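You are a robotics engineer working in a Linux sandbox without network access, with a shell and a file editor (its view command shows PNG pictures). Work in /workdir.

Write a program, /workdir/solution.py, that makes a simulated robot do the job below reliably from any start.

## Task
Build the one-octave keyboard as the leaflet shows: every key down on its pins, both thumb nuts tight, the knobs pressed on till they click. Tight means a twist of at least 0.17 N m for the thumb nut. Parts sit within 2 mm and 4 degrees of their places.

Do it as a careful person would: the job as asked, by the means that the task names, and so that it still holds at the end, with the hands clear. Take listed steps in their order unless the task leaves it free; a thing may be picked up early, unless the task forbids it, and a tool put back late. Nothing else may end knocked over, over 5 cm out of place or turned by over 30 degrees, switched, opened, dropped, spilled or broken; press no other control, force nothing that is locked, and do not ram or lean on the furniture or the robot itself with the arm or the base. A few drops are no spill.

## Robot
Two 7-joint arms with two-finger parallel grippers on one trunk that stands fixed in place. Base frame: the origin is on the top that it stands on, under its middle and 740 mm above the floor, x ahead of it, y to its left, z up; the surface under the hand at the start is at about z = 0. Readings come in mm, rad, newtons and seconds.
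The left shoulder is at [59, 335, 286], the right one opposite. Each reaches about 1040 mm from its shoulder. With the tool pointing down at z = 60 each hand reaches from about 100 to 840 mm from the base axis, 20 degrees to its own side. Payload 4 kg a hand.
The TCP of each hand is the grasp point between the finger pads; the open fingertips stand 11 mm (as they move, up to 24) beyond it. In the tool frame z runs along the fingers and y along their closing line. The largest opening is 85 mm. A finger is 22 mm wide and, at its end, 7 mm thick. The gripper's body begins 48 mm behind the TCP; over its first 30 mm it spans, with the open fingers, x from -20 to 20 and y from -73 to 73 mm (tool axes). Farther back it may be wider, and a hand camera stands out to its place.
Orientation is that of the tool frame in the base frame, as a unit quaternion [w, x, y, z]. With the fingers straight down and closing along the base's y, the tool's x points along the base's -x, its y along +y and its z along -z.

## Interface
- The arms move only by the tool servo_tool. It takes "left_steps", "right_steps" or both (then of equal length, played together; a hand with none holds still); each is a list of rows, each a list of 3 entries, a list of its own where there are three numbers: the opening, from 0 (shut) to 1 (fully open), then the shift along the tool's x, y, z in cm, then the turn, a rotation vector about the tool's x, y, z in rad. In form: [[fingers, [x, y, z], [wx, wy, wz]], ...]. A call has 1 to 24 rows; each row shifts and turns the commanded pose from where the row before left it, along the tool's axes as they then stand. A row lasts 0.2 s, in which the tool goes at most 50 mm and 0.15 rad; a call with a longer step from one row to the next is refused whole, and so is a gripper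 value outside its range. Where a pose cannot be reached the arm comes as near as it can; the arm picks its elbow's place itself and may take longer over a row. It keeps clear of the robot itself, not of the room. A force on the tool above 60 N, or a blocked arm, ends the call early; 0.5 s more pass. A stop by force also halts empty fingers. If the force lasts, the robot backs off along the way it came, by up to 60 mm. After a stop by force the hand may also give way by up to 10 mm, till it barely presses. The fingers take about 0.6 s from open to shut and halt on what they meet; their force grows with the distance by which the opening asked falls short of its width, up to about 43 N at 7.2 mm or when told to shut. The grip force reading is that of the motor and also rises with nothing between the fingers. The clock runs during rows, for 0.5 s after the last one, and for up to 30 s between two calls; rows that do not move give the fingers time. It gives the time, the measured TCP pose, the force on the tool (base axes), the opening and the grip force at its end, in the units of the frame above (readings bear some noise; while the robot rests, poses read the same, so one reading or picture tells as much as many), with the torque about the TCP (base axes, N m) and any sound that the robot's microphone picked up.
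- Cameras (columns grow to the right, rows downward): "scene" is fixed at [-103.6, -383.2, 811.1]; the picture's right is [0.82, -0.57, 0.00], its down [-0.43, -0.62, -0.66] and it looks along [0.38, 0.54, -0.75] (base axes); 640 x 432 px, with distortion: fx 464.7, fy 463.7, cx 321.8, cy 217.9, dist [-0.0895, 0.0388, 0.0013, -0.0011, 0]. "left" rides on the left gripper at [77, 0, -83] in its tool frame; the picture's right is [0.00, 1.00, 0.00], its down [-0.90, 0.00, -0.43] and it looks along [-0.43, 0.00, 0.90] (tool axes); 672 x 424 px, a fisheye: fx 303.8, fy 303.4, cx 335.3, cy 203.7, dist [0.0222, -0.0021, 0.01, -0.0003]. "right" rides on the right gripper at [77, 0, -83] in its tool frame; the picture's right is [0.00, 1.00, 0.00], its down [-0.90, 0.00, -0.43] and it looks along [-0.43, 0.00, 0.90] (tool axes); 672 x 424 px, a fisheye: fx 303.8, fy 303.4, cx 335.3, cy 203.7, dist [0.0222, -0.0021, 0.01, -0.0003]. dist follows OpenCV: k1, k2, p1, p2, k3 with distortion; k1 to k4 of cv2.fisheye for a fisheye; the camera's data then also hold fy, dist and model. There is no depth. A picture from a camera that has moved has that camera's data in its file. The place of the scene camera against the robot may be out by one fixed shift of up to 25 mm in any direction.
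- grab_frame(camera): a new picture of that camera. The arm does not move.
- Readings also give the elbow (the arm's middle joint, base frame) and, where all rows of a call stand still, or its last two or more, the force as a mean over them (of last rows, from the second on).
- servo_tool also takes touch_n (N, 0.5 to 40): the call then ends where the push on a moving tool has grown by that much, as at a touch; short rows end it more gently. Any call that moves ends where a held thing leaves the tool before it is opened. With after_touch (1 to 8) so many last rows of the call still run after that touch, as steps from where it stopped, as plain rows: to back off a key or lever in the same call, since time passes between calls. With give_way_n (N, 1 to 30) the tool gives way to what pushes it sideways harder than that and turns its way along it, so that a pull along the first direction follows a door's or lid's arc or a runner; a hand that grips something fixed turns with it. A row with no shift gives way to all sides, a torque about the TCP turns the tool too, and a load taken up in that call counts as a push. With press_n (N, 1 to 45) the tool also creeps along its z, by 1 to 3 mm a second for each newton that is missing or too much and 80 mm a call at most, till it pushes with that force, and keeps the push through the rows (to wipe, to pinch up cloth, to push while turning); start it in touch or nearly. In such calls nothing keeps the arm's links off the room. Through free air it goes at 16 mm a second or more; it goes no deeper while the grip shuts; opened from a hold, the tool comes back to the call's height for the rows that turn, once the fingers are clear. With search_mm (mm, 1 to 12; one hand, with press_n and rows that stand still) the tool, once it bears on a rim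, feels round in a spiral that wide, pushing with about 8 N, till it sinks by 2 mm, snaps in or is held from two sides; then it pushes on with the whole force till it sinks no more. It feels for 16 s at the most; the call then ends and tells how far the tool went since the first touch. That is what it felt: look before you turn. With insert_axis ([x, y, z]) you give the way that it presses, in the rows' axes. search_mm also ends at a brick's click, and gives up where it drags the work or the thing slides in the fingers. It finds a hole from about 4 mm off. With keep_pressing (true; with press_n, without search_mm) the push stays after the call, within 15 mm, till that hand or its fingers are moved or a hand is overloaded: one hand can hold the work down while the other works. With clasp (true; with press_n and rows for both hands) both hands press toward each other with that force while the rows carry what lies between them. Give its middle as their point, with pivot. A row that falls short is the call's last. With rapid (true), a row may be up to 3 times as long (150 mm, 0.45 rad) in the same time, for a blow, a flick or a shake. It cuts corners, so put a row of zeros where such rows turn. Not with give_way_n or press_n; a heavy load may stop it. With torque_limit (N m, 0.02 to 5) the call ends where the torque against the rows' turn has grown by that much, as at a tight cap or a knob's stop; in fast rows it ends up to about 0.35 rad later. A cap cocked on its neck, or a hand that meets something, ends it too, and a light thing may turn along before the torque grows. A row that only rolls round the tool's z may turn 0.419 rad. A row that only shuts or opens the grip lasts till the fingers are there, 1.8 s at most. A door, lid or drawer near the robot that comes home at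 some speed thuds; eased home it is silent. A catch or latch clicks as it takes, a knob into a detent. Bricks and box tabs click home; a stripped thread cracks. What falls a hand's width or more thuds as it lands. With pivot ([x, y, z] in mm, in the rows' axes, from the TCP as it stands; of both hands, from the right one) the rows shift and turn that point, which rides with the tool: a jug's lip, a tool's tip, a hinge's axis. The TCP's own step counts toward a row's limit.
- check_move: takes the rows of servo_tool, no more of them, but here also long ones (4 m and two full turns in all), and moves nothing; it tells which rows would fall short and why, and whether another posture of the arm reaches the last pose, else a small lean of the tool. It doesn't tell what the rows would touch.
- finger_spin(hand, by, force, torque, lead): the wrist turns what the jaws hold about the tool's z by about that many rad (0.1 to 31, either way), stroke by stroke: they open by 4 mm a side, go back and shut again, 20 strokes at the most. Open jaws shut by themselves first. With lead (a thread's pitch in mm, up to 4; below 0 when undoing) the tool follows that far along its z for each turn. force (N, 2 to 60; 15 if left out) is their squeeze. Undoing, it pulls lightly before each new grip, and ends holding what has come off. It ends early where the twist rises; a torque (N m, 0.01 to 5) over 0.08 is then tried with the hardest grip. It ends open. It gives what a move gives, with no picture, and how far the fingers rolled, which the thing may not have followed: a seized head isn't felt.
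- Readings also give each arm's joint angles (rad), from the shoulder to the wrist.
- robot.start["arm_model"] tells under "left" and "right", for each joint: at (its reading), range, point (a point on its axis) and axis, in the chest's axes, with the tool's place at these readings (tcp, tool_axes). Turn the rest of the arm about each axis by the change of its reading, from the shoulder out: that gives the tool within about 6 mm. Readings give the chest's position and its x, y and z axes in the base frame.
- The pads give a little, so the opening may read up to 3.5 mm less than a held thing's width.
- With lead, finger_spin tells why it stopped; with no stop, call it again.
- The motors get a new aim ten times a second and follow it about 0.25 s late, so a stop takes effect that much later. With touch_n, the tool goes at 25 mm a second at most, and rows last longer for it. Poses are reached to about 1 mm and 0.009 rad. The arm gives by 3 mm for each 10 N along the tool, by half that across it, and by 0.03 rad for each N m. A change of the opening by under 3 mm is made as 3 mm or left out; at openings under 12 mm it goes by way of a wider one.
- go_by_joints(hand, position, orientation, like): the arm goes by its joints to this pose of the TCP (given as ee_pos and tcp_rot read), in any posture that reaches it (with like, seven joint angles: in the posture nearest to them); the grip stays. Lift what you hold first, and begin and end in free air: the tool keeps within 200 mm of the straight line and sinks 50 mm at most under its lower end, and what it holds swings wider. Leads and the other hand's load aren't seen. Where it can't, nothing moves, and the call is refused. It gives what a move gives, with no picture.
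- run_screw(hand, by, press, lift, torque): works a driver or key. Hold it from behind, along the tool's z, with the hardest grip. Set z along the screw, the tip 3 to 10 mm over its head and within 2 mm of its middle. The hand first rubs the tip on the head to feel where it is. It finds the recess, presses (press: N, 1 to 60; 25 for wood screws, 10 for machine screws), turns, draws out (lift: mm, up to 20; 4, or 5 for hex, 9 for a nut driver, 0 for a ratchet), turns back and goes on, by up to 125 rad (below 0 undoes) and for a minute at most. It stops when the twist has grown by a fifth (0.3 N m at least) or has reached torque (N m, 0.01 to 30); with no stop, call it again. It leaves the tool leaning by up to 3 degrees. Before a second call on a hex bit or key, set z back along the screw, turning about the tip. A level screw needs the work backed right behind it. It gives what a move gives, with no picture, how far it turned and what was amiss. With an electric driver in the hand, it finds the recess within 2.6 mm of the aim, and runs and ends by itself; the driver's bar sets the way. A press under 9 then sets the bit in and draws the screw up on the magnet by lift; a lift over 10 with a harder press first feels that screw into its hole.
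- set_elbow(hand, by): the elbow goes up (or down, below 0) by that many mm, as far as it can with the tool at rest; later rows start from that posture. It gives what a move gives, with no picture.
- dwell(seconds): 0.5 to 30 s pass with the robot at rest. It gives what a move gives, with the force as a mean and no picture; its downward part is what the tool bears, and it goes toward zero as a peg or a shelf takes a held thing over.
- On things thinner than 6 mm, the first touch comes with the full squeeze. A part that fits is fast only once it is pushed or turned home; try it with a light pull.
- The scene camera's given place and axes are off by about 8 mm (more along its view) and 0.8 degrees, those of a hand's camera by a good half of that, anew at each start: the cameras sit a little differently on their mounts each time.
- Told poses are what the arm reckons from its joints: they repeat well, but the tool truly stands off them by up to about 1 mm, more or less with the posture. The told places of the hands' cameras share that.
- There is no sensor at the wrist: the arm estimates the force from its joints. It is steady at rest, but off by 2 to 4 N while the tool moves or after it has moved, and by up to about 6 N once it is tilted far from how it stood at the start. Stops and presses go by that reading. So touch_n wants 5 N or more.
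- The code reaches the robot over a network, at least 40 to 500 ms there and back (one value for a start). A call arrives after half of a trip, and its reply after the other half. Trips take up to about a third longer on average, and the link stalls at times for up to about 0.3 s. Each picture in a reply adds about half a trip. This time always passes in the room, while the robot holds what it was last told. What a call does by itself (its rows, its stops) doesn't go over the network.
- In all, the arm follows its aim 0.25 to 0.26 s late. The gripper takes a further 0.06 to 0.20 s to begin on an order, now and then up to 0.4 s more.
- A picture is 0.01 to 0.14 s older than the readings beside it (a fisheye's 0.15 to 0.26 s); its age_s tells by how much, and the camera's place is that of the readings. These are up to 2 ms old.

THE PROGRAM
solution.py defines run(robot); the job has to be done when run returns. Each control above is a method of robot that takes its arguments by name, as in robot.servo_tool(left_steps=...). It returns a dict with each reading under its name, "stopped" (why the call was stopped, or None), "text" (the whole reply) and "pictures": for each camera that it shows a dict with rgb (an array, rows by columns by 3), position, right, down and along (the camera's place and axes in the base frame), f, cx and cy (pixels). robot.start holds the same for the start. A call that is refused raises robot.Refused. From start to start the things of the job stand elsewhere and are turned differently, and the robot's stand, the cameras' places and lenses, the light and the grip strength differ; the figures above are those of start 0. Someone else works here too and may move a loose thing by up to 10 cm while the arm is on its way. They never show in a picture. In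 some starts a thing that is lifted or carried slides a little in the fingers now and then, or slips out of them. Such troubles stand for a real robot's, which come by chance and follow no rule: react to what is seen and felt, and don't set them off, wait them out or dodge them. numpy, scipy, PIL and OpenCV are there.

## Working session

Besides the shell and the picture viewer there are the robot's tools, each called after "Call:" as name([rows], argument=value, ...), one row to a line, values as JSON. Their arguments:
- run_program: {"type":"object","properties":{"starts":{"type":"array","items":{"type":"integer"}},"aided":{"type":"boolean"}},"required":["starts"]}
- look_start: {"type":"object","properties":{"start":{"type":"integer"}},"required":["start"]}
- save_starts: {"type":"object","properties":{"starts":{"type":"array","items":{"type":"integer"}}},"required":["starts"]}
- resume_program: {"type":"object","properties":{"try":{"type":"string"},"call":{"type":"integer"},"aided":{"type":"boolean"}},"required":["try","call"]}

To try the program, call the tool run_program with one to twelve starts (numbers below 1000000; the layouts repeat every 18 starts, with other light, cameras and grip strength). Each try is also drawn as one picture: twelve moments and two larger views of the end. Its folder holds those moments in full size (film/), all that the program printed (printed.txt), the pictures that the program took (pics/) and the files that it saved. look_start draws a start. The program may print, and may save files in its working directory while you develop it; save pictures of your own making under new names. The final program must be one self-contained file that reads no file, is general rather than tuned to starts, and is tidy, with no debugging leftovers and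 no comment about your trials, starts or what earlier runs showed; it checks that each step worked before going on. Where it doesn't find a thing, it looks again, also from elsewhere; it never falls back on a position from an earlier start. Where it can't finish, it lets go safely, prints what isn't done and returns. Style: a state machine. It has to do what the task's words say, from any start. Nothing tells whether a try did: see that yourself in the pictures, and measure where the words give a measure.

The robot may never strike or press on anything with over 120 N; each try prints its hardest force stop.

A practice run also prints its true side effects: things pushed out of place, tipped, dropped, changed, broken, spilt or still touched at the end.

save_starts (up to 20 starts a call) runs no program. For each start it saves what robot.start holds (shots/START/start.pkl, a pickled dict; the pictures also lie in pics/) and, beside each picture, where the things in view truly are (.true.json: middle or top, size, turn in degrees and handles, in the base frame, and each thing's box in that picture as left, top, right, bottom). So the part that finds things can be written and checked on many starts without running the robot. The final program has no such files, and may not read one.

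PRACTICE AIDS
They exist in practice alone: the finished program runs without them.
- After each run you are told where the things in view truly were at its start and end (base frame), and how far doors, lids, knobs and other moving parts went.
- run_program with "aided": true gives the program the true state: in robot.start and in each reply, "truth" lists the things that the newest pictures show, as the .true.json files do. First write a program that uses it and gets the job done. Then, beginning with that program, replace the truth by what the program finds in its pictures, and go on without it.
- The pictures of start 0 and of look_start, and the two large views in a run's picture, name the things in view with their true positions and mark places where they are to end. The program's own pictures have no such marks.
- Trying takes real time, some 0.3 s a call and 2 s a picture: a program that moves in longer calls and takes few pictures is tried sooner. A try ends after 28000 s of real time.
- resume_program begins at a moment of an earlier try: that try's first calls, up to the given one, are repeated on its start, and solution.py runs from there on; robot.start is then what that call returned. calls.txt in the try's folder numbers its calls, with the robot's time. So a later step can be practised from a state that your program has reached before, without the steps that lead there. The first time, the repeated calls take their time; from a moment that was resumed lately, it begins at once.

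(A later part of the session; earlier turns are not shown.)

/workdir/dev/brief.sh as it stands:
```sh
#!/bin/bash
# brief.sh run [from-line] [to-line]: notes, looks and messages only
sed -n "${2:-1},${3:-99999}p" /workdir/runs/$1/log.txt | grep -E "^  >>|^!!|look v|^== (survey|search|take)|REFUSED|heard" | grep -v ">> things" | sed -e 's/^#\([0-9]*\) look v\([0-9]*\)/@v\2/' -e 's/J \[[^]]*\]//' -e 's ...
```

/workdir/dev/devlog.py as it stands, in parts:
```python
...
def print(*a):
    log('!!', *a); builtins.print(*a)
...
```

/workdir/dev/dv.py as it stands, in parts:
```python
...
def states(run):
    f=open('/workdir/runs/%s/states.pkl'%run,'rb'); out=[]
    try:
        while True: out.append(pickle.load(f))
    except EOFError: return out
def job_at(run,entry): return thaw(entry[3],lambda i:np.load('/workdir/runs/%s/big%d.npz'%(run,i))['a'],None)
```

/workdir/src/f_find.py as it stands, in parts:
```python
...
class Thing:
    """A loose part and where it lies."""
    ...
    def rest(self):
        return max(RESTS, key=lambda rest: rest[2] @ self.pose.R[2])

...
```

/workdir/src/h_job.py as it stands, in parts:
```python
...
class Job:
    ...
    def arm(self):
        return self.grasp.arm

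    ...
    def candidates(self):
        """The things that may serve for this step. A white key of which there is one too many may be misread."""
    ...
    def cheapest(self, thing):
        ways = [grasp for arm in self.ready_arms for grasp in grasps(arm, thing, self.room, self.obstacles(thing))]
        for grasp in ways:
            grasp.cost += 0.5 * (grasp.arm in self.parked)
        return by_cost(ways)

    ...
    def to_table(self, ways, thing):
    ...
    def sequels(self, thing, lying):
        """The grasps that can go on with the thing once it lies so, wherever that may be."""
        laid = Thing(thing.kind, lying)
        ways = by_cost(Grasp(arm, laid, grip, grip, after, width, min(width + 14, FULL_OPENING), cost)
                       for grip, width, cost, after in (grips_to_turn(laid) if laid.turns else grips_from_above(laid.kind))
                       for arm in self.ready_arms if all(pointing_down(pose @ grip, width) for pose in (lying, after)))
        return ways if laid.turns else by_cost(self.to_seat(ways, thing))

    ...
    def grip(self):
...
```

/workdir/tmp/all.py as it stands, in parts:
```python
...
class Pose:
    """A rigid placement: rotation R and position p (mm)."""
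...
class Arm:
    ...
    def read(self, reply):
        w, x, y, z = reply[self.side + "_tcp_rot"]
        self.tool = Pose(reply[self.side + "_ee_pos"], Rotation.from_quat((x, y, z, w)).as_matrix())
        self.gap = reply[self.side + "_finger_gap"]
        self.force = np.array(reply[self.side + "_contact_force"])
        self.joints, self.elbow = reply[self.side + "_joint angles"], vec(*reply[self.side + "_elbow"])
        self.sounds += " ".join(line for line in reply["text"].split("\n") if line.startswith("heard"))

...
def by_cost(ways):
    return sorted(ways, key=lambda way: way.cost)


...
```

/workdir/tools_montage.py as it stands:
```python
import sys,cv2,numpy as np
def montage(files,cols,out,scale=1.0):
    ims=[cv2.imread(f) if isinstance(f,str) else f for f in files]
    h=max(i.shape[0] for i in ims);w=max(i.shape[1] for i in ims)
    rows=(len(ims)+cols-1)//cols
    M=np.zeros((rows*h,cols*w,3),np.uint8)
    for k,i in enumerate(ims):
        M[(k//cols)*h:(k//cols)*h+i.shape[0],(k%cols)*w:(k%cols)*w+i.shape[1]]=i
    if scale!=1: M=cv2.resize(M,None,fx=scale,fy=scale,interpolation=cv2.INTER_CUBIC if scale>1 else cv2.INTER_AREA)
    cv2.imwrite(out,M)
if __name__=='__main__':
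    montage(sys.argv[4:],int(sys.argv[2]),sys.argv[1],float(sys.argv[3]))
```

```bash
cd /workdir && W=260 dev/brief.sh 019_start20 330 402; echo; W=260 dev/brief.sh 019_start12 100 150;  echo ...; W=260 dev/brief.sh 019_start12 330 420; echo; W=260 dev/brief.sh 019_start13 800 925; cat dev/dv.py | head -60
```

```text
!! HOOK drops at [ 235.99 -346.3 70.85] yaw 109.1 up [ 0. -0. 1.]
!! white key A: it slipped from the fingers
== search (5 done)
@v035 @v036 @v037  >> case [ 0.35 0.11 -0.69 0.15 0.7 -5.16] 0.71 2766
 >> searched <white key1 [ 237.14 -342.03 25.25] yaw 120.0 up [ 0.76 -0.06 0.64] m0.64> 2 True
!! white key A: out of reach
== survey (5 done)
@v038 @v039 @v040 @v041 @v042 @v043 @v044 @v045 @v046 @v047 == take_stock (5 done)

@v018  >> checked [-0.05 0.34 -0.02 1.66 -0.17 -0.68] 0.68
 >> chosen white key D left <white key1 [ 227.81 -128.78 0.35] yaw -83.3 up [-0. -0. 1.] m0.68> grip [ 0. 15. 33.] lean [-0. -0.] open 25 rel 2 cost 0.15
@v019  >> seen <white key1 [ 228.02 -128.86 0.54] yaw -83.2 up [-0. -0. 1.] m0.72> [ 0.1 0.2 0.19 0.07 -0.01 2.37]
!! HOOK drops at [242.08 -42.53 71.05] yaw -85.0 up [0. 0.01 1. ]
!! white key D: it slipped from the fingers
== search (1 done)
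@v020 @v021 @v022  >> case [ 0.07 -0.4 -0.95 0.35 -0.07 -1.08] 0.79 2355
 >> searched <white key1 [243.93 -46.86 24.17] yaw -84.0 up [ 0.71 -0.05 0.7 ] m0.75> 2 True
 >> chosen white key D left <white key1 [306. 173.36 0.73] yaw -88.3 up [-0. -0. 1.] m0.70> grip [ 0. -3. 33.] lean [0. 0.] open 25 rel 3 cost 0.53
@v023  >> seen <white key1 [305.82 173.51 0.63] yaw -88.2 up [-0. -0. 1.] m0.83> [-0.16 -0.17 -0.1 0.14 -0.01 1.98]
...
@v041  >> seen <white key1 [255.15 285.03 0.84] yaw -91.5 up [0. 0. 1.] m0.82> [-0.88 -0.4 -0.07 -0.53 -0. -0.05]
@v042  >> held [-0.05 -0.18 -0.22 7.66 -0.11 1. ] 0.96 0.79
 >> case [-0.22 -0.27 0.03 0.2 0.51 -3.46] 0.83 763
 >> inserted 2.22 [-0.27 -0.1 -0. 5.38 0.24 0.48] [0. 1.3 2.6]
 >> pressed 9 -0.70 [-1.1 0.8 3.3] 
@v043  >> checked [ 0.45 0.2 0.81 -1.14 1.17 0.75] 0.63
!! white key A: out of reach
== survey (5 done)
@v044 @v045 @v046 @v047 @v048 @v049 @v050 @v051 @v052 @v053 == take_stock (5 done)

!! HOOK drops at [479.74 338.07 42.15] yaw -155.8 up [0. 0. 1.]
!! black key A#: it slipped from the fingers
== search (12 done)
@v075 @v076 @v077  >> searched <black key [487.88 338.74 6.17] yaw -141.1 up [ 1. -0. 0.] m0.42> 1 False
 >> chosen black key A# left <black key [487.88 338.74 6.17] yaw -141.1 up [ 1. -0. 0.] m0.42> grip [11. 0. 7.] lean [ 0. -0.13] open 85 rel 0 cost 18.55 -> [406.1 272.1 5.3] yaw -135.0 up [1. 0. 0.] lean [-0. -0.13]
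@v078  >> seen <black key [487.35 338.06 6.01] yaw -141.2 up [1. 0. 0.] m0.84> [-0.15 0.19 -0.83 -0.5 0.61 -0.83]
@v079  >> held [ 0.07 0.14 -0.08 -1.28 11.5 1.05] 0.94 0.75
!! black key A#: set down, to be gripped anew
 >> chosen black key A# left <black key [406.1 272.1 5.3] yaw -135.0 up [1. 0. 0.] m1.00> grip [20. -8. 14.] lean [-0. 0.] open 42 rel 0 cost 18.01 -> [406.1 272.1 5.3] yaw -135.0 up [1. 0. 0.] lean [-0. 0.]
@v080  >> seen <black key [408.12 273.08 5.94] yaw -135.2 up [ 1. -0. -0.] m0.32> [ 0.64 0.74 2.12 -4.17 -0.79 1.41]
@v081  >> held [ 0.76 0.42 -0.34 0.18 0.22 -7.44] 0.92 0.68
!! black key A#: set down, to be gripped anew
 >> chosen black key A# left <black key [406.1 272.1 5.3] yaw -135.0 up [1. 0. 0.] m1.00> grip [20. -8. 14.] lean [-0. 0.] open 42 rel 0 cost 19.51 -> [406.1 272.1 5.3] yaw -135.0 up [1. 0. 0.] lean [-0. 0.]
@v082  >> seen <black key [407.37 272.31 6.05] yaw -135.4 up [1. 0. 0.] m0.32> [ 0.75 0.75 1.04 -5.84 1.67 -0.53]
@v083  >> held [ 0.59 0.41 -0.31 0.65 0.26 -7.19] 0.90 0.67
!! black key A#: set down, to be gripped anew
 >> chosen black key A# left <black key [406.1 272.1 5.3] yaw -135.0 up [1. 0. 0.] m1.00> grip [20. -8. 14.] lean [-0. 0.] open 42 rel 0 cost 21.01 -> [406.1 272.1 5.3] yaw -135.0 up [1. 0. 0.] lean [-0. 0.]
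@v084  >> seen <black key [406.47 272.14 6.45] yaw -135.2 up [ 1. -0. -0.] m0.44> [ 1.15 0.23 0.29 -4.93 -0.35 1.89]
@v085  >> held [ 0.36 0.52 -0.33 -0.33 0.06 -8.33] 0.92 0.69
!! black key A#: set down, to be gripped anew
 >> chosen black key A# left <black key [406.1 272.1 5.3] yaw -135.0 up [1. 0. 0.] m1.00> grip [20. -8. 14.] lean [-0. 0.] open 42 rel 0 cost 22.51 -> [406.1 272.1 5.3] yaw -135.0 up [1. 0. 0.] lean [-0. 0.]
@v086 
# dev helpers: exec the sources in one namespace
import glob,pickle,sys,os,time
sys.path.insert(0,'/workdir')
for _f in sorted(glob.glob('/workdir/src/*.py')): exec(compile(open(_f).read(),_f,'exec'))
from tools_montage import montage
np.set_printoptions(precision=3,suppress=True,linewidth=170)
def told_tool(pic):
    u,_,vt=np.linalg.svd(np.array([pic['right'],pic['down'],pic['along']]).T)
    return Pose(pic['position'],u@vt)@CAMERA_MOUNT.inv()
def oldview(f,d=np.zeros(6),gap=85):
    pic=list(pickle.load(open('/workdir/runs/'+f+'.pkl','rb'))['pictures'].values())[0]
    return View(pic,told_tool(pic),CAMERA_MOUNT.nudged(np.array(d,float)),gap)
def draw(view,items,scale=2,crop=None,gam=0.75,others=(),flip=True):
    im=cv2.resize((255*(view.image[:,:,::-1]/255)**gam).astype(np.uint8),None,fx=scale,fy=scale,interpolation=cv2.INTER_CUBIC)
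    for shape,pose in items:
        m=match_edges(view,shape,pose,2,[o for o in others if o[1] is not pose])
        if not len(m.points): continue
        for a,t,e in zip(view.project(pose(m.points)),m.trust,m.misses(pose)):
            c=(0,255,0) if t>.5 and abs(e)<.9 else (0,0,255) if t>.5 else (255,128,0)
            cv2.circle(im,(int(((a[0]+.5)*scale-.5)*16),int(((a[1]+.5)*scale-.5)*16)),13,c,-1,cv2.LINE_AA,4)
    if crop is not None:
        c=view.project(crop[0])*scale; w,h=crop[1:]
        im=cv2.getRectSubPix(im,(w,h),(float(round(c[0])),float(round(c[1]))))
    return np.ascontiguousarray(im[::-1,::-1]) if flip else im
def bundle(views,objs,g,free,mount0,reaches=(6,4,3,2,2,2),vs=(.4,.4,.4,.0015,.0015,.0015),ms=(3,3,3,.01,.01,.01),verbose=True):
    """objs: list of [builder(g), pose, sigma, view indices]; fits free params, object poses, mount and per-view errors"""
    nk=len(free);no=len(objs);nv=len(views)
    sg=np.r_[np.full(nk,1.5),np.concatenate([o[2] for o in objs]),ms,np.tile(vs,nv)]; x=np.zeros(len(sg))
    def state(x):
        gg=dict(g)
        for n,(k,v) in enumerate(zip(free,x)): gg[k]=g[k]+v+0.004+0.0011*(n*7%13)
        for i,v in enumerate(views): v.camera=v.tool@mount0.nudged(x[nk+6*no:nk+6*no+6]+x[nk+6*no+6+6*i:nk+6*no+12+6*i])
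        return gg,[o[1].nudged(x[nk+6*i:nk+6*i+6]) for i,o in enumerate(objs)]
    def pts(shape,m,pose):
        r=shape.edges[m.index]; eye=pose.inv()(m.view.camera.p); ac=unit(np.cross(r[:,3:6],unit(eye-r[:,:3])))
        sgn=np.where(r[:,15]!=0,r[:,15],np.sign((ac*(r[:,6:9]+r[:,9:12])).sum(1)))
        return r[:,:3]+ac*(sgn*r[:,12])[:,None]
    for reach in reaches:
        gg,poses=state(x); shapes=[o[0](gg) for o in objs]
        M=[(i,match_edges(views[j],shapes[i],poses[i],reach,[(shapes[k],poses[k]) for k in range(no) if k!=i])) for i,o in enumerate(objs) for j in o[3]]
        M=[m for m in M if len(m[1].points)]
        def res(x,rebuild=False):
            gg,poses=state(x); sh=[o[0](gg) for o in objs] if rebuild else shapes
            if any(len(a.edges)!=len(b.edges) for a,b in zip(sh,shapes)): return None
            return np.concatenate([((m.view.project(poses[i](pts(sh[i],m,poses[i]) if rebuild else m.points))-m.found)*m.normals).sum(1) for i,m in M])
        r=res(x); tr=np.concatenate([m.trust for i,m in M]); J=[]
        for k in range(len(x)):
            e=np.zeros(len(x));e[k]=sg[k]*1e-4; a=res(x+e,k<nk)
            J.append((a-r)*1e4 if a is not None else (r-res(x-e,True))*1e4)
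        J=np.array(J).T; d=np.zeros(len(x))
        for sc in np.geomspace(.6,.25,8)*reach:
            w=tr/(1+((r+J@d)/sc)**2)**2/1.0; H=J.T@(J*w[:,None])+np.eye(len(x)); d=-np.linalg.solve(H,J.T@(w*r)+x/sg)
        x=x+d*sg
    gg,poses=state(x); sd=np.sqrt(np.diag(np.linalg.inv(H)))*sg
    if verbose:
        print('n',len(r),'med',np.median(abs(r+J@d)[tr>.5]))
        print(', '.join('%s=%.2f(%.2f)'%(k,gg[k],s) for k,s in zip(free,sd)))
        print('mount',x[nk+6*no:nk+6*no+6]*[1,1,1,1e3,1e3,1e3],'view rms',x[nk+6*no+6:].reshape(-1,6).std(0)*[1,1,1,1e3,1e3,1e3])
        for p in poses: print(p.p,round(math.degrees(p.yaw),2),round(math.degrees(p.tilt),2),end=' | ')
        print()
```

```bash
cd /workdir && cat src/f_find.py | sed -n 170,429p
```

```text
    @property
    def level(self):
        """Which of its directions is upward when it rests on a flat."""
        up = self.pose.R[2]
        return unit(up * (1, 1, 0)) if self.kind.round and abs(up[2]) < 0.7 else self.rest[2]

    @property
    def propped(self):
        """Whether it leans or lies on something else."""
        height = self.pose.p[2] - self.kind.drop(self.pose.R) - STAND_HEIGHT * (self.kind is PANEL_KIND)
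        return self.level @ self.pose.R[2] < math.cos(0.1) or height > 6

    def turned(self, turn):
        """The same, turned about its middle."""
        return replace(self, pose=self.pose @ Pose(self.kind.middle, turn) @ Pose(-self.kind.middle))


HALF_TURN = Pose.flat(0, 0, 0, math.pi)
LEAST_MERIT = 0.25
STAND_HEIGHT = 17.0
# the kinds that one pattern finds, the pattern, its least score and the height that they lie at
FAMILIES = [([PANEL_KIND], [("green", 23, [rectangle(-111, -29, 111, 29)], 12)], 0.5, STAND_HEIGHT),
            (WHITE_KINDS, [("white", 16, [rectangle(-8, -64, 8, 64)], 10)], 0.35, 0),
            ([NUT_KIND], [("yellow", 16, [circle(11.8)], 8)], 0.45, 0),
            ([KNOB_KIND], [("white", 16, [circle(6.5)], 6), ("orange", 16, [circle(11)], 8)], 0.22, 0),
            ([BLACK_KIND], [("black", 23, [rectangle(-7, -39, 7, 39)], 16)], 0.25, 0)]


def case_pattern(placed):
    """The case from above, with the steps that are done."""
    keys = [step.seat.p[0] for step in placed if step.kind in WHITE_KINDS]
    bare = max(keys) + PITCH / 2 if keys else -94
    covered = any(step.kind is PANEL_KIND for step in placed)
    pattern = [("green", 47, [rectangle(-111, 26, 111, 84)], 12) if covered else
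               ("black", 40, [rectangle(-94, 49, 94, 83)], 12)]
    if keys:
        pattern.append(("white", 33, [rectangle(-94, -82, bare, -37)], 12))
    if bare < 60:
        for colour, stripes in (("red", ((-70, -50), (-30, -14), (26, 46))), ("green", ((-83, -70), (-50, -30), (-14, 26)))):
            pattern.append((colour, 16, [rectangle(bare, front, 94, rear) for front, rear in stripes], 12))
    return pattern


def best_views(views, point, count=5):
    seeing = [view for view in views if view.inside(view.project(point), 20) and not view.behind_hand(point[None])[0]]
    return sorted(seeing, key=lambda view: norm(view.camera.p - point))[:count]


def covers(shape, pose, points, margin=0.0):
    """Which points lie over the shape or within a margin of it."""
    local = pose.inv()(points)[..., None, :2]
    return ((local > shape.blocks[:, 0, :2] - margin) & (local < shape.blocks[:, 1, :2] + margin)).all(-1).any(-1)


def lattice(low, high, spacing):
    axes = [np.linspace(a, b, 1 + math.ceil((b - a) / spacing)) for a, b in zip(low, high)]
    return np.stack(np.meshgrid(*axes), -1).reshape(-1, 3)


def depth_in(shape, pose, points):
    """How deep each point lies in the shape; negative outside."""
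    local = pose.inv()(points)[:, None]
    return np.minimum(local - shape.blocks[:, 0], shape.blocks[:, 1] - local).min(2).max(1)


def identify(views, kinds, guess, others):
    """Each of the kinds, each way round, fitted upright near the guess; best first."""
    def fitted(kind, start):
        pose = fit_shape(views, kind.shape, start, (2, 2, 0.7, 0.002, 0.002, 0.04), (4, 3, 2), others).pose
        return Thing(kind, pose, merit(views, kind.shape, pose, others))
    doubt = vec(4, 4, 0, 0, 0, 0 if kinds[0].round else 10 / max(kinds[0].size))
    options = [fitted(kind, scan_shape(views, kind.shape, start, doubt, others, 800 // len(kinds)))
               for kind in kinds for start in ((guess,) if kind.round else (guess, guess @ HALF_TURN))]
    leader = max(options, key=lambda thing: thing.merit)
    options += [fitted(kind, start) for kind in kinds for start in (guess, leader.pose)]
    return sorted(options, key=lambda thing: -thing.merit)


def refit(views, thing, others, free=False):
    """The thing as the pictures show it, if it has not moved far. Unless it is free to tilt, it stays on its flat."""
    shape, up = thing.kind.shape, abs(thing.level)
    doubt = vec(1.5, 1.5, 1.5, 0.03, 0.03, 0.03) if free or thing.propped else np.r_[2 - 1.3 * up, 0.003 + 0.03 * up]
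    start = scan_shape(views, shape, thing.pose, doubt * (1, 1, 1, 0.4, 0.4, 0.4), others, 200)
    pose = fit_shape(views, shape, start, doubt, (4, 3, 2), others).pose
    return replace(thing, pose=pose, merit=merit(views, shape, pose, others))


def right_side_up(views, thing):
    """Some parts have the same outline when turned over, and only a mark tells which face is which.

    A white key, which then looks like its mirror image, has a hole under its head. A knob has a bare metal cap.
    """
    kind = thing.kind

    def top_shows(z, outward):
        spot, votes = vec(0, 0 if kind.round else HEAD_HOLE, z), []
        for view in best_views(views, thing.pose(spot)):
            if outward * unit(thing.pose.inv()(view.camera.p) - spot)[2] > 0.3:
                inner, outer = (view.sample(view.project(thing.pose(spot + np.c_[ring, np.zeros(len(ring))])), view.tones)
                                for ring in (np.vstack([circle(0.7), circle(2)]), circle(5 if kind.round else 6)))
                votes.append(np.median(outer[:, 0]) - 0.3 if kind.round else outer[:, 2].min() - inner[:, 2].min() - 0.25)
        return -(np.median(votes) if kind.round else max(votes)) if votes else 0
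    if kind in WHITE_KINDS + [KNOB_KIND] and top_shows(0, -1) > top_shows(kind.size[2], 1):
        return replace(thing.turned(RESTS[5]), kind={C_KEY: E_KEY, E_KEY: C_KEY}.get(kind, kind))
    return thing


def on_seat(views, kind, seat, others):
    """Whether the pictures show the part there."""
    tilt = 0.001 if kind.round else 0.008
    pose = fit_shape(views, kind.shape, seat, (0.6, 0.6, 1, tilt, tilt, 0.005), (3, 2, 2), others).pose
    note("checked", seat.twist_to(pose), merit(views, kind.shape, pose, others))
    return merit(views, kind.shape, pose, others) > 0.8 * LEAST_MERIT


def find_things(top, wanted, fixed):
    """The loose parts of the wanted kinds; fixed lists the shapes and poses of what else is known."""
    things = []
    for kinds, pattern, least, z in FAMILIES:
        count = sum(kind in kinds for kind in wanted)
        known, found = fixed + [(thing.kind.shape, thing.pose) for thing in things], []
        hits = top.search(pattern, 1 if kinds[0].round else 90, least) if count else []
        hits = [hit.raised(z) for hit in hits if not any(covers(shape, pose, hit.p, 5) for shape, pose in known)]
        for guess in hits[:2 * count + 8]:
            views = best_views(top.views, guess.p)
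            if len(views) > 1 and sum(thing.merit > 0.45 for thing in found) < count:
                found.append(right_side_up(views, identify(views, kinds, guess, known)[0]))
                found.sort(key=lambda thing: -thing.merit)
                found = [thing for i, thing in enumerate(found) if thing.merit > LEAST_MERIT
                         and not any(covers(other.kind.shape, other.pose, thing.pose.p, 5) for other in found[:i])]
        things += found[:count]
    return things


class Clues:
    """Where a picture shows a colour, and edges of each direction that the known shapes do not explain."""

    def __init__(self, view, colour, table, known):
        self.view = view
        tones, self.clear = view.tones[..., :3], view.tones[..., 3]
        self.colour = cv2.GaussianBlur(COLOURS[colour](*cv2.split(tones - table)).astype(np.float32), (0, 0), 1.5)
        smooth = cv2.GaussianBlur(np.sqrt(view.image + 8), (0, 0), 0.8)
        across, down = (cv2.Sobel(smooth, -1, *order) / 8 for order in ((1, 0), (0, 1)))
        self.edges = np.zeros((8, *self.clear.shape), np.uint8)
        for k, angle in enumerate(np.arange(8) * math.pi / 8):
            c, s = math.cos(angle), math.sin(angle)
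            step = norm(c * down - s * across) - 1.5 * norm(c * across + s * down)
            self.edges[k] = 255 * ramp(step, 0.1, 0.5) * self.clear
        for shape, pose in known:
            match = match_edges(view, shape, pose, 2, [other for other in known if other[1] is not pose])
            for (x, y), normal in zip(match.found.round().astype(int), match.normals):
                for k in round(math.atan2(-normal[0], normal[1]) * 8 / math.pi) + np.arange(-1, 2):
                    cv2.circle(self.edges[k % 8], (int(x), int(y)), 3, 0, -1)
        self.reach = self.edges

    def widen(self, by):
        ring = cv2.getStructuringElement(cv2.MORPH_ELLIPSE, (2 * by + 1,) * 2)
        self.reach = np.array([cv2.GaussianBlur(cv2.dilate(layer, ring), (0, 0), 0.7 * by) for layer in self.edges])

    def at(self, points):
        height, width = self.clear.shape
        pixels = self.view.project(points)
        column, row = np.moveaxis(np.clip(pixels + 0.5, 0, (width - 1, height - 1)).astype(int), -1, 0)
        return pixels, (row, column)

    def coloured(self, points):
        spots = self.at(points)[1]
        return self.colour[spots] * self.clear[spots], self.clear[spots]

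    def outlined(self, rows, places, turns):
        """For many poses at once, how many of the edge points lie on edges and how many are in view."""
        sight = unit(np.einsum("nij,ni->nj", turns, self.view.camera.p - places))
        facing_a, facing_b = sight @ rows[:, 6:9].T, sight @ rows[:, 9:12].T
        shows = (facing_a * facing_b < 0) + 0.5 * (rows[:, 13] > 0) * (facing_a > 0.12) * (facing_b > 0.12)
        pixels, spots = self.at(rows[:, 0:3] @ turns.transpose(0, 2, 1) + places[:, None])
        way = self.at((rows[:, 0:3] + rows[:, 3:6]) @ turns.transpose(0, 2, 1) + places[:, None])[0] - pixels
        direction = np.round(np.arctan2(way[..., 1], way[..., 0]) * 8 / math.pi).astype(int) % 8
        weight = shows * self.clear[spots]
        return (weight * self.reach[(direction, *spots)]).sum(1) / 255, weight.sum(1)


def find_fallen(top, kind, near, radius, known):
    """A part that may lie any way up and on top of others: many random poses, of which the best breed on."""
    random, views = np.random.default_rng(0), top.views
    clues = [Clues(view, kind.colour, on_map(top.table, near.p), known) for view in views]
    taken = cv2.erode(height_map(known), disc(4))
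    rows = kind.shape.edges[kind.shape.edges[:, 15] == 0] - np.r_[kind.middle, np.zeros(13)]
    core = np.linspace(-0.42, 0.42, 9)[:, None] * np.diag(kind.size)[np.argmax(kind.size)]

    def share(parts, doubt):
        shown, count = sum(map(np.array, parts))
        return shown / (count + doubt)

    def colour(points):
        free = ramp(points[..., 2] - on_map(taken, points), -4, 0)
        return share((clue.coloured(points + 0.3 * min(kind.size) * Z) for clue in clues), 0.5) * free - 0.5 * (1 - free)

    def remoteness(places):
        return (norm((places - near.p)[..., :2]) / radius) ** 2

    def score(some, places, turns):
        return (0.7 * np.minimum(colour(core @ turns.transpose(0, 2, 1) + places[:, None]), 0.6).mean(1)
                + share((clue.outlined(some, places, turns) for clue in clues), 20) - 0.08 * remoteness(places))

    def jolts(count, size):
        return Rotation.from_rotvec(random.normal(size=(count, 3)) * size).as_matrix()
    spots = random.uniform((-radius, -radius, 3), (radius, radius, 70), (120000, 3)) + near.p * (1, 1, 0)
    weight = np.maximum(colour(spots), 0) ** 3 * np.exp(-1.5 * remoteness(spots)) + 1e-9
    count, odds = 16000, vec(10, 10, 1, 1, 18, 10) * (vec(*kind.turns) < NEVER)
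    places = spots[random.choice(len(spots), count, p=weight / weight.sum())]
    turns = (jolts(count, random.choice((0.02, 0.2), (count, 1))) @ jolts(count, (0, 0, 9))
             @ np.array(RESTS)[random.choice(6, count, p=odds / odds.sum())])
    places[:500], turns[:500] = near(kind.middle) + random.normal(size=(500, 3)) * 4, jolts(500, 0.05) @ near.R
    for widening, shift in ((4, 6), (4, 5), (3, 4), (3, 4), (2, 3), (2, 2), (2, 2), (1, 1.5), (1, 1), (1, 0)):
        for clue in clues:
            clue.widen(widening)
        places[:, 2] = np.maximum(places[:, 2], kind.drop(turns) + turns[:, 2] @ kind.middle - 3 * kind.round)
        some = rows[random.permutation(len(rows))[:90]]
        order = np.argsort(-np.concatenate([score(some, places[i:i + 1000], turns[i:i + 1000])
                                            for i in range(0, len(places), 1000)]))
        ways = np.c_[places[order, :2] // 16, turns[order, 2] // 1.01, turns[order, 0, 1] > 0]
        best = np.union1d(*(order[np.sort(np.unique(groups.astype(int), axis=0, return_index=True)[1])[:most]]
                            for groups, most in ((ways, 90 if shift else 5), (places[order, :2] // 60, 12 if shift else 4))))
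        parents = np.repeat(best, 25 if shift else 1)
        size = shift * random.uniform(size=(len(parents), 1)) * (np.arange(len(parents))[:, None] % 25 > 0)
        places = places[parents] + random.normal(size=(len(parents), 3)) * size
        turns = turns[parents] @ jolts(len(parents), size / np.maximum(max(kind.size) / 2 - vec(*kind.size) / 2, 15))

    def fitted(thing):
        thing = refit(views, refit(views, thing, known, True), known, True)
        if not thing.propped:
            thing = refit(views, thing.turned(rot(np.cross(thing.level, thing.pose.R[2]))), known)
        body = thing.pose(np.vstack([lattice(low, high, 4) for low, high in kind.shape.blocks]))
        overlap = np.mean(np.max([depth_in(shape, pose, body) for shape, pose in known], axis=0) > 1)
        sunk = norm(thing.level * kind.size) / 2 - thing.pose(kind.middle)[2]
        thing.merit *= (ramp(colour(thing.pose(core + kind.middle)).mean(), -0.1, 0.2) * ramp(overlap, 0.2, 0.05)
                        * (1 - 0.3 * ramp(sunk, 2, 4)) * (thing.turns < NEVER))
        return thing
    found = [fitted(Thing(kind, Pose(place - turn @ kind.middle, turn))) for place, turn in zip(places, turns)]
    leader = max(found, key=lambda thing: thing.merit - 0.1 * remoteness(thing.pose.p))
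    found += [fitted(leader.turned(rest @ flip.R)) for rest, flip in product(RESTS, (Pose(), HALF_TURN))
              if kind.round or abs(rest[1, 1]) > 0.9]
    return right_side_up(views, max(found, key=lambda thing: thing.merit - 0.1 * remoteness(thing.pose.p)))


def fit_held(view, kind, gripped, lead):
    """Where a part is in the fingers: as it was gripped, unless a pose that it may have slid to leads by so much."""
    closing, pads = abs(gripped.R.T @ view.tool.R[:, 1]), view.tool.backed(-20)

    def fitted(start, slide, turn, reaches):
        doubt = np.r_[0.3 + slide * (1 - closing) * (1, 1, 0.6), 0.003 + turn * closing]
        fit = fit_shape([view], kind.shape, start, doubt, reaches)
        return agreement([view], kind.shape, fit.pose), fit
    score, fit = fitted(gripped, 0.8, 0.002 if kind.round else 0.012, (5, 3, 2, 2))
    slid = []
    for along, down, turn in product((-4, 0, 4), (1, 4, 7), np.arange(-3, 4) * 0.04):
        other = fitted(pads @ Pose((along, 0, down), rot(turn * Y)) @ pads.inv() @ gripped, 1.2, 0.02, (4, 2))
        slid.append((other[0] - 0.01 * math.hypot(along, down) - 0.3 * abs(turn), *other))
    _, other_score, other_fit = max(slid, key=lambda option: option[0])
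    return other_fit if other_score > score + lead else fit
```

```bash
cd /workdir && sed -n 60,120p dev/dv.py; cat tmp/q5.py; cat tmp/c1.py; sed -n 140,170p src/f_find.py; sed -n 95,206p src/c_models.py
```

```text
        print()
    return gg,poses,mount0.nudged(x[nk+6*no:nk+6*no+6])
def view_of(f,mount=None):
    d=pickle.load(open(f if f.startswith('/') else '/workdir/runs/'+f+'.pkl','rb'))
    return View(d['pic'],Pose(d['p'],d['R']),mount or CAMERA_MOUNT,d['gap'])
SURVEY={s-108:('008' if s<117 else '009')+'_start%d'%s for s in range(108,126)}
def load_views(run,mounts=None,n=999):
    out=[]
    for f in sorted(glob.glob('/workdir/runs/%s/v*.pkl'%run))[:n]:
        d=pickle.load(open(f,'rb')); m=CAMERA_MOUNT.nudged(mounts[d['side']] if mounts else d['mount'])
        v=View(d['pic'],Pose(d['p'],d['R']),m,d['gap']); v.side=d['side']; v.name=f[-8:-4]; out.append(v)
    return out
def truth(run,name): return [Pose.flat(*t['centre'][:2],0,math.radians(t['yaw'])) for t in pickle.load(open('/workdir/runs/%s/truth.pkl'%run,'rb')) if name in t['name']]
def bgr(v,gam=1): return np.ascontiguousarray((255*(v.image[::-1,::-1,::-1]/255)**gam).astype(np.uint8))
exec(open('/workdir/dev/persist.py').read())
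def states(run):
    f=open('/workdir/runs/%s/states.pkl'%run,'rb'); out=[]
    try:
        while True: out.append(pickle.load(f))
    except EOFError: return out
def job_at(run,entry): return thaw(entry[3],lambda i:np.load('/workdir/runs/%s/big%d.npz'%(run,i))['a'],None)
exec(open('/workdir/tmp/ff.py').read().split("if __name__")[0])
for run in sys.argv[1:]:
    out=[];T=0
    for a in states(run):
        if a[2]!='choose': continue
        job=job_at(run,a)
        if not job.candidates(): continue
        t0=time.time(); g=next(job.options(),None); T=max(T,time.time()-t0)
        if g is None: out.append('%d:NONE'%len(job.done))
        elif g.cost>2 and job.step.kind is not PANEL_KIND or g.rest: out.append('%d:%.1f%s%s'%(len(job.done),g.cost,'S' if g.rest else '','f' if g.thing.turns else ''))
    print(run,' '.join(out),'maxT %.1f'%T,flush=True)
exec(open('/workdir/dev/dv.py').read())
run=sys.argv[1]; P=vec(*map(float,sys.argv[2].split(','))); ims=[]
for n in sys.argv[3:]:
    f='/workdir/runs/%s/v%03d.pkl'%(run,int(n)); d=pickle.load(open(f,'rb')); v=View(d['pic'],Pose(d['p'],d['R']),CAMERA_MOUNT.nudged(d['mount']),d['gap'])
    im=draw(v,[],3,(P,600,500),.55); cv2.putText(im,n,(5,18),0,.6,(0,255,255),2); ims.append(im)
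while len(ims)%3: ims.append(0*ims[0])
cv2.imwrite('tmp/a.png',np.vstack([np.hstack(ims[i:i+3]) for i in range(0,len(ims),3)]))
            for view, mask in zip(self.views, masks):
                scale = 1 - z / view.camera.p[2]
                if scale > 0.2:
                    shift = (1 - scale) * (view.camera.p[:2] - MAP_LOW) / CELL
                    hidden &= cv2.warpAffine(mask, np.c_[np.eye(2) * scale, shift], parts.shape[::-1]) == 0
            heights[hidden] = z + 10
        return cv2.morphologyEx(heights, cv2.MORPH_OPEN, disc(16))


@dataclass(eq=False)
class Thing:
    """A loose part and where it lies."""
    kind: Kind
    pose: Pose
    merit: float = 1.0
    shunned: list = field(default_factory=list)     # grips that met something

    def resembles(self, other):
        change = self.pose.twist_to(other.pose)
        return self.kind is other.kind and norm(change[:3]) < 5 and norm(change[3:]) < 0.15

    @property
    def rest(self):
        return max(RESTS, key=lambda rest: rest[2] @ self.pose.R[2])

    @property
    def turns(self):
        """How far it is from upright."""
        return next(turns for rest, turns in zip(RESTS, self.kind.turns) if rest is self.rest)

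    @property
    shape = Shape(2.0)
    shape.ring(0, 0, rim, radius)
    shape.ring(0, 0, bottom, radius, up=-1)
    shape.rod(0, 0, radius, bottom + 0.5, rim - 0.5)
    for z, mark in marks:
        shape.ring(0, 0, z, mark, 1 if z > bottom else -1, hole=True, count=round(4 * mark))
    shape.block((-0.7 * radius, -0.7 * radius, bottom), (0.7 * radius, 0.7 * radius, rim))
    return shape


def pads_shape():
    """The open finger pads, in the tool's frame."""
    shape = Shape(1.5, of_hand=True)
    for way in (-1, 1):
        shape.box((-10.9, way * 42.8, -26.55), (10.9, way * 49.55, 10.9), crease=False)
    return shape


CASE, PANEL, BLACK, PADS = case_shape(), panel_shape(), black_shape(), pads_shape()
NUT = round_shape(11.8, 6, NUT_HEIGHT, [(NUT_HEIGHT, 2.9), (1, 2.9), (1, 7.0)])
KNOB = round_shape(9.95, 1, 16.4, [(KNOB_HEIGHT, 7.3), (0, 3.1)])


# The ways a part can lie: with its +x, -x, +y, -y, +z or -z upward.
RESTS = [rot(axis * quarters * math.pi / 2) for axis, quarters in ((Y, -1), (Y, 1), (X, 1), (X, -1), (X, 0), (Y, 2))]
NEVER = 9


@dataclass(eq=False)
class Kind:
    """A sort of part and how it is handled."""
    name: str
    shape: Shape
    colour: str
    size: tuple
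    holds: list             # where it is gripped from above, best first: x, y, height of the fingertips, width
    across: int             # the axis that the fingers then close along
    top: tuple = ()         # where it is pressed down
    entry: float = 0.0      # how high over its seat it meets its pins or posts
    caught: float = 0.0     # how high over its seat they all guide it
    pinches: tuple = ()     # where it is gripped to turn it over: axis, spot, width
    turns: tuple = (NEVER,) * 4 + (0, NEVER)    # how far each of the rests is from upright
    round: bool = False

    @property
    def middle(self):
        return vec(0, 0, self.size[2] / 2)

    def drop(self, turn):
        """How far the part reaches below its origin when it is so turned."""
        up = turn[..., 2, :]
        return abs(up) @ self.size / 2 - up @ self.middle


def white_kind(left_notch, right_notch):
    x, width = 2.8 * (left_notch - right_notch), 22.4 - 5.6 * (left_notch + right_notch)
    holds = [(x, 15, 9, width), (x, -3, 9, width), (0, -38, 9, 22.4), (x, 30, 9, width)]
    pinches = [(axis, (x, y, 8), 16 if axis else width) for axis in (0, 2) for y in (5, 30, 50)]
    return Kind("white key", white_shape(left_notch, right_notch), "white", (22.5, 128, 16), holds, 0, (x, 8, 16), 22, 10,
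                pinches + [(0, (0, -40, 8), 22.4), (2, (0, -40, 8), 16)], (2, 2, 1, 1.5, 0, 2))


def round_kind(name, shape, colour, width, height, entry, caught, waist):
    return Kind(name, shape, colour, (width, width, height), [(0, 0, 4, width)], 0, (0, 0, height), entry, caught,
                [(0, (0, 0, waist), width)], (1, 1, 1, 1, 0, 2), round=True)


WHITE_KINDS = C_KEY, D_KEY, E_KEY, TOP_KEY = [white_kind(*notches) for notches in ((0, 1), (1, 1), (1, 0), (0, 0))]
BLACK_KIND = Kind("black key", BLACK, "black", (10.6, 80.8, 28), [(0, y, 20, 10.5) for y in (-6, -20, 6)], 0, (0, 0, 28),
                  22, 10, [(1, (0, 0, 8), 80.5), (2, (0, -8, 14), 28), (0, (0, -22, 14), 10.5), (0, (0, 8, 14), 10.5)],
                  (1, 1, 2, 2, 0, 2))
PANEL_KIND = Kind("panel", PANEL, "green", (222, 58, PANEL_THICKNESS), [(x, 0, 1, 58) for x in (-23.5, 0, 23.5)], 1,
                  (-23, 6, PANEL_THICKNESS), 20, 15)
NUT_KIND = round_kind("thumb nut", NUT, "yellow", 23.6, NUT_HEIGHT, 14, 9, 9.5)
KNOB_KIND = round_kind("knob", KNOB, "orange", 19.8, KNOB_HEIGHT, 13, 6, 8.5)
CASE_KIND = Kind("case", CASE, "red", (222, 172, BLOCK_TOP),
                 [(x, 66.2, low, 34.7) for low in (29, 34.5) for x in (-23, 23, -71, 71)], 1)
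KEY_KINDS = WHITE_KINDS + [BLACK_KIND]


@dataclass(eq=False)
class Step:
    """A part of the leaflet and its seat in the case."""
    name: str
    kind: Kind
    seat: Pose


STEPS = ([Step("white key " + note, kind, Pose((x, REAR_PIN_ROW - WHITE_HOLE, FELT_TOP)))
          for note, kind, x in zip("C D E F G A B C'".split(), (C_KEY, D_KEY, E_KEY, C_KEY, D_KEY, D_KEY, E_KEY, TOP_KEY),
                                   WHITE_PLACES)]
         + [Step(f"black key {note}#", BLACK_KIND, Pose((x, REAR_PIN_ROW - BLACK_HOLE, FELT_TOP)))
            for note, x in zip("CDFGA", BLACK_PLACES)]
         + [Step("panel", PANEL_KIND, Pose((0, POST_ROW - PANEL_HOLES, 41.0)))]
         + [Step(side + " thumb nut", NUT_KIND, Pose((x, POST_ROW, 47.0)))
            for side, x in zip(("left", "right"), STUD_PLACES)]
         + [Step(label + " knob", KNOB_KIND, Pose((x, POST_ROW, 48.0)))
            for label, x in zip(("pitch", "tone", "level"), SHAFT_PLACES)])


def solid(*boxes):
    shape = Shape()
    for low, high in boxes:
        shape.block(low, high)
    return shape


PINS = solid(*[((-86, row - 4, 0), (86, row + 4, top))
               for row, top in ((WHITE_PIN_ROW, 29), (BLACK_PIN_ROW, 29), (REAR_PIN_ROW, 39))],
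             *[((x - 4, POST_ROW - 4, 0), (x + 4, POST_ROW + 4, POST_TOP)) for x in STUD_PLACES + SHAFT_PLACES])
TRUNK = solid(((-70, -70, 0), (58, 70, 15)), ((-70, -45, 0), (45, 45, 800)),
              ((15, 285, 0), (105, 375, 340)), ((15, -375, 0), (105, -285, 340)))
```

```bash
cd /workdir && head -20 tmp/ff.py; cat > tmp/r1.py <<'EOF'
exec(open('/workdir/tmp/ff.py').read().split("if __name__")[0])
run='019_start13'
S=[a for a in states(run) if a[2]=='choose']
job=job_at(run,S[-3])
th=job.candidates()[0]; print(th.pose.p,th.pose.R[2],th.turns)
ways=job.cheapest(th)
print(len(ways))
for w in ways[:12]: print(w.arm.side,w.grip.p,w.width,round(w.cost,2),w.lying.R[2],Thing(th.kind,w.lying).turns)
print('seq',[(w.arm.side,round(w.cost,2)) for w in job.sequels(th,Pose())[:10]])
o=by_cost(job.to_table(ways,th))
for w in o[:10]+o[-3:]: print(w.arm.side,w.grip.p,w.width,round(w.cost,2),w.rest.p,w.rest.R[2])
print(job.case.p,job.case.yaw)
EOF
python tmp/r1.py; python tmp/c1.py 019_start20 237,-342,30 35 36 37; cp tmp/a.png tmp/a1.png;  python tmp/c1.py 019_start12 244,-45,30 20 21 22; python -c "
import cv2,numpy as np
cv2.imwrite('/workdir/tmp/a.png',np.vstack([cv2.imread('/workdir/tmp/a1.png'),cv2.imread('/workdir/tmp/a.png')]))"
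```

```text
exec(open('/workdir/dev/dv.py').read())
def vw(run,n):
    d=pickle.load(open('/workdir/runs/%s/v%03d.pkl'%(run,n),'rb')); return View(d['pic'],Pose(d['p'],d['R']),CAMERA_MOUNT.nudged(d['mount']),d['gap'])
def cases(run):
    S=states(run)
    for a,b in zip(S,S[1:]):
        if a[2]=='search': yield job_at(run,a),[vw(run,n) for n in range(a[1],b[1])],a[1]
if __name__=='__main__':
  run=sys.argv[1]
  for job,V,n in cases(run):
    if n==int(sys.argv[2]):
        kind=eval(sys.argv[3]); top=TopView(V)
        print(job.lost.p,len(job.things),[(t.kind.name,t.pose.p) for t in job.things])
        table=on_map(top.table,job.lost.p); print('table',table)
        f=find_fallen(top,kind,job.lost,140,job.visible()); print(f.pose.p,f.pose.R[2],f.merit)
        ims=[]
        for v in V:
            c=Clues(v,kind.colour,table,job.visible()); ims.append(np.vstack([bgr(v),np.dstack([255*c.colour,c.edges.max(0),c.edges.max(0)])[::-1,::-1].astype(np.uint8)]))
        cv2.imwrite('tmp/a.png',np.hstack(ims))
[406.101 272.101   5.3  ] [1. 0. 0.] 1
89
left [20.42 -8.   14.  ] 28 5.39 [1. 0. 0.] 1
left [21.654 -5.844 14.   ] 28 5.68 [1. 0. 0.] 1
left [22.465 -3.724 14.   ] 28 5.97 [1. 0. 0.] 1
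left [ 21.654 -10.156  14.   ] 28 6.02 [1. 0. 0.] 1
left [20.42 -8.   14.  ] 28 6.12 [1. 0. 0.] 1
left [22.839 -1.678 14.   ] 28 6.24 [1. 0. 0.] 1
right [21.654 -5.844 14.   ] 28 6.4 [1. 0. 0.] 1
right [21.654 -5.844 14.   ] 28 6.4 [1. 0. 0.] 1
left [21.654 -5.844 14.   ] 28 6.42 [1. 0. 0.] 1
right [20.42 -8.   14.  ] 28 6.45 [1. 0. 0.] 1
right [20.42 -8.   14.  ] 28 6.45 [1. 0. 0.] 1
right [22.465 -3.724 14.   ] 28 6.47 [1. 0. 0.] 1
seq [('left', np.float64(0.23)), ('left', np.float64(0.23)), ('right', np.float64(0.4)), ('left', np.float64(0.53)), ('left', np.float64(0.53)), ('right', np.float64(0.53)), ('right', np.float64(0.7)), ('right', np.float64(0.83)), ('left', np.float64(0.83)), ('left', np.float64(0.83))]
left [20.42 -8.   14.  ] 28 32.01 [406.101 272.101   5.3  ] [1. 0. 0.]
left [20.42 -8.   14.  ] 28 32.02 [402.  282.    5.3] [1. 0. 0.]
left [20.42 -8.   14.  ] 28 32.1 [408.101 192.101   5.3  ] [1. 0. 0.]
left [21.654 -5.844 14.   ] 28 32.3 [406.101 272.101   5.3  ] [1. 0. 0.]
left [21.654 -5.844 14.   ] 28 32.31 [402.  282.    5.3] [1. 0. 0.]
left [21.654 -5.844 14.   ] 28 32.39 [408.101 192.101   5.3  ] [1. 0. 0.]
left [22.465 -3.724 14.   ] 28 32.59 [406.101 272.101   5.3  ] [1. 0. 0.]
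left [22.465 -3.724 14.   ] 28 32.6 [402.  282.    5.3] [1. 0. 0.]
left [ 21.654 -10.156  14.   ] 28 32.65 [402.  282.    5.3] [1. 0. 0.]
left [22.465 -3.724 14.   ] 28 32.68 [408.101 192.101   5.3  ] [1. 0. 0.]
left [9.837 0.    8.   ] 80.5 33.47 [416.  268.    5.3] [1. 0. 0.]
right [22.839 -1.678 14.   ] 28 33.49 [328.101 194.101   5.3  ] [1. 0. 0.]
left [22.465 -3.724 14.   ] 28 33.51 [324.  204.    5.3] [1. 0. 0.]
[308.753 -18.31   -0.296] 1.668813411021884
```

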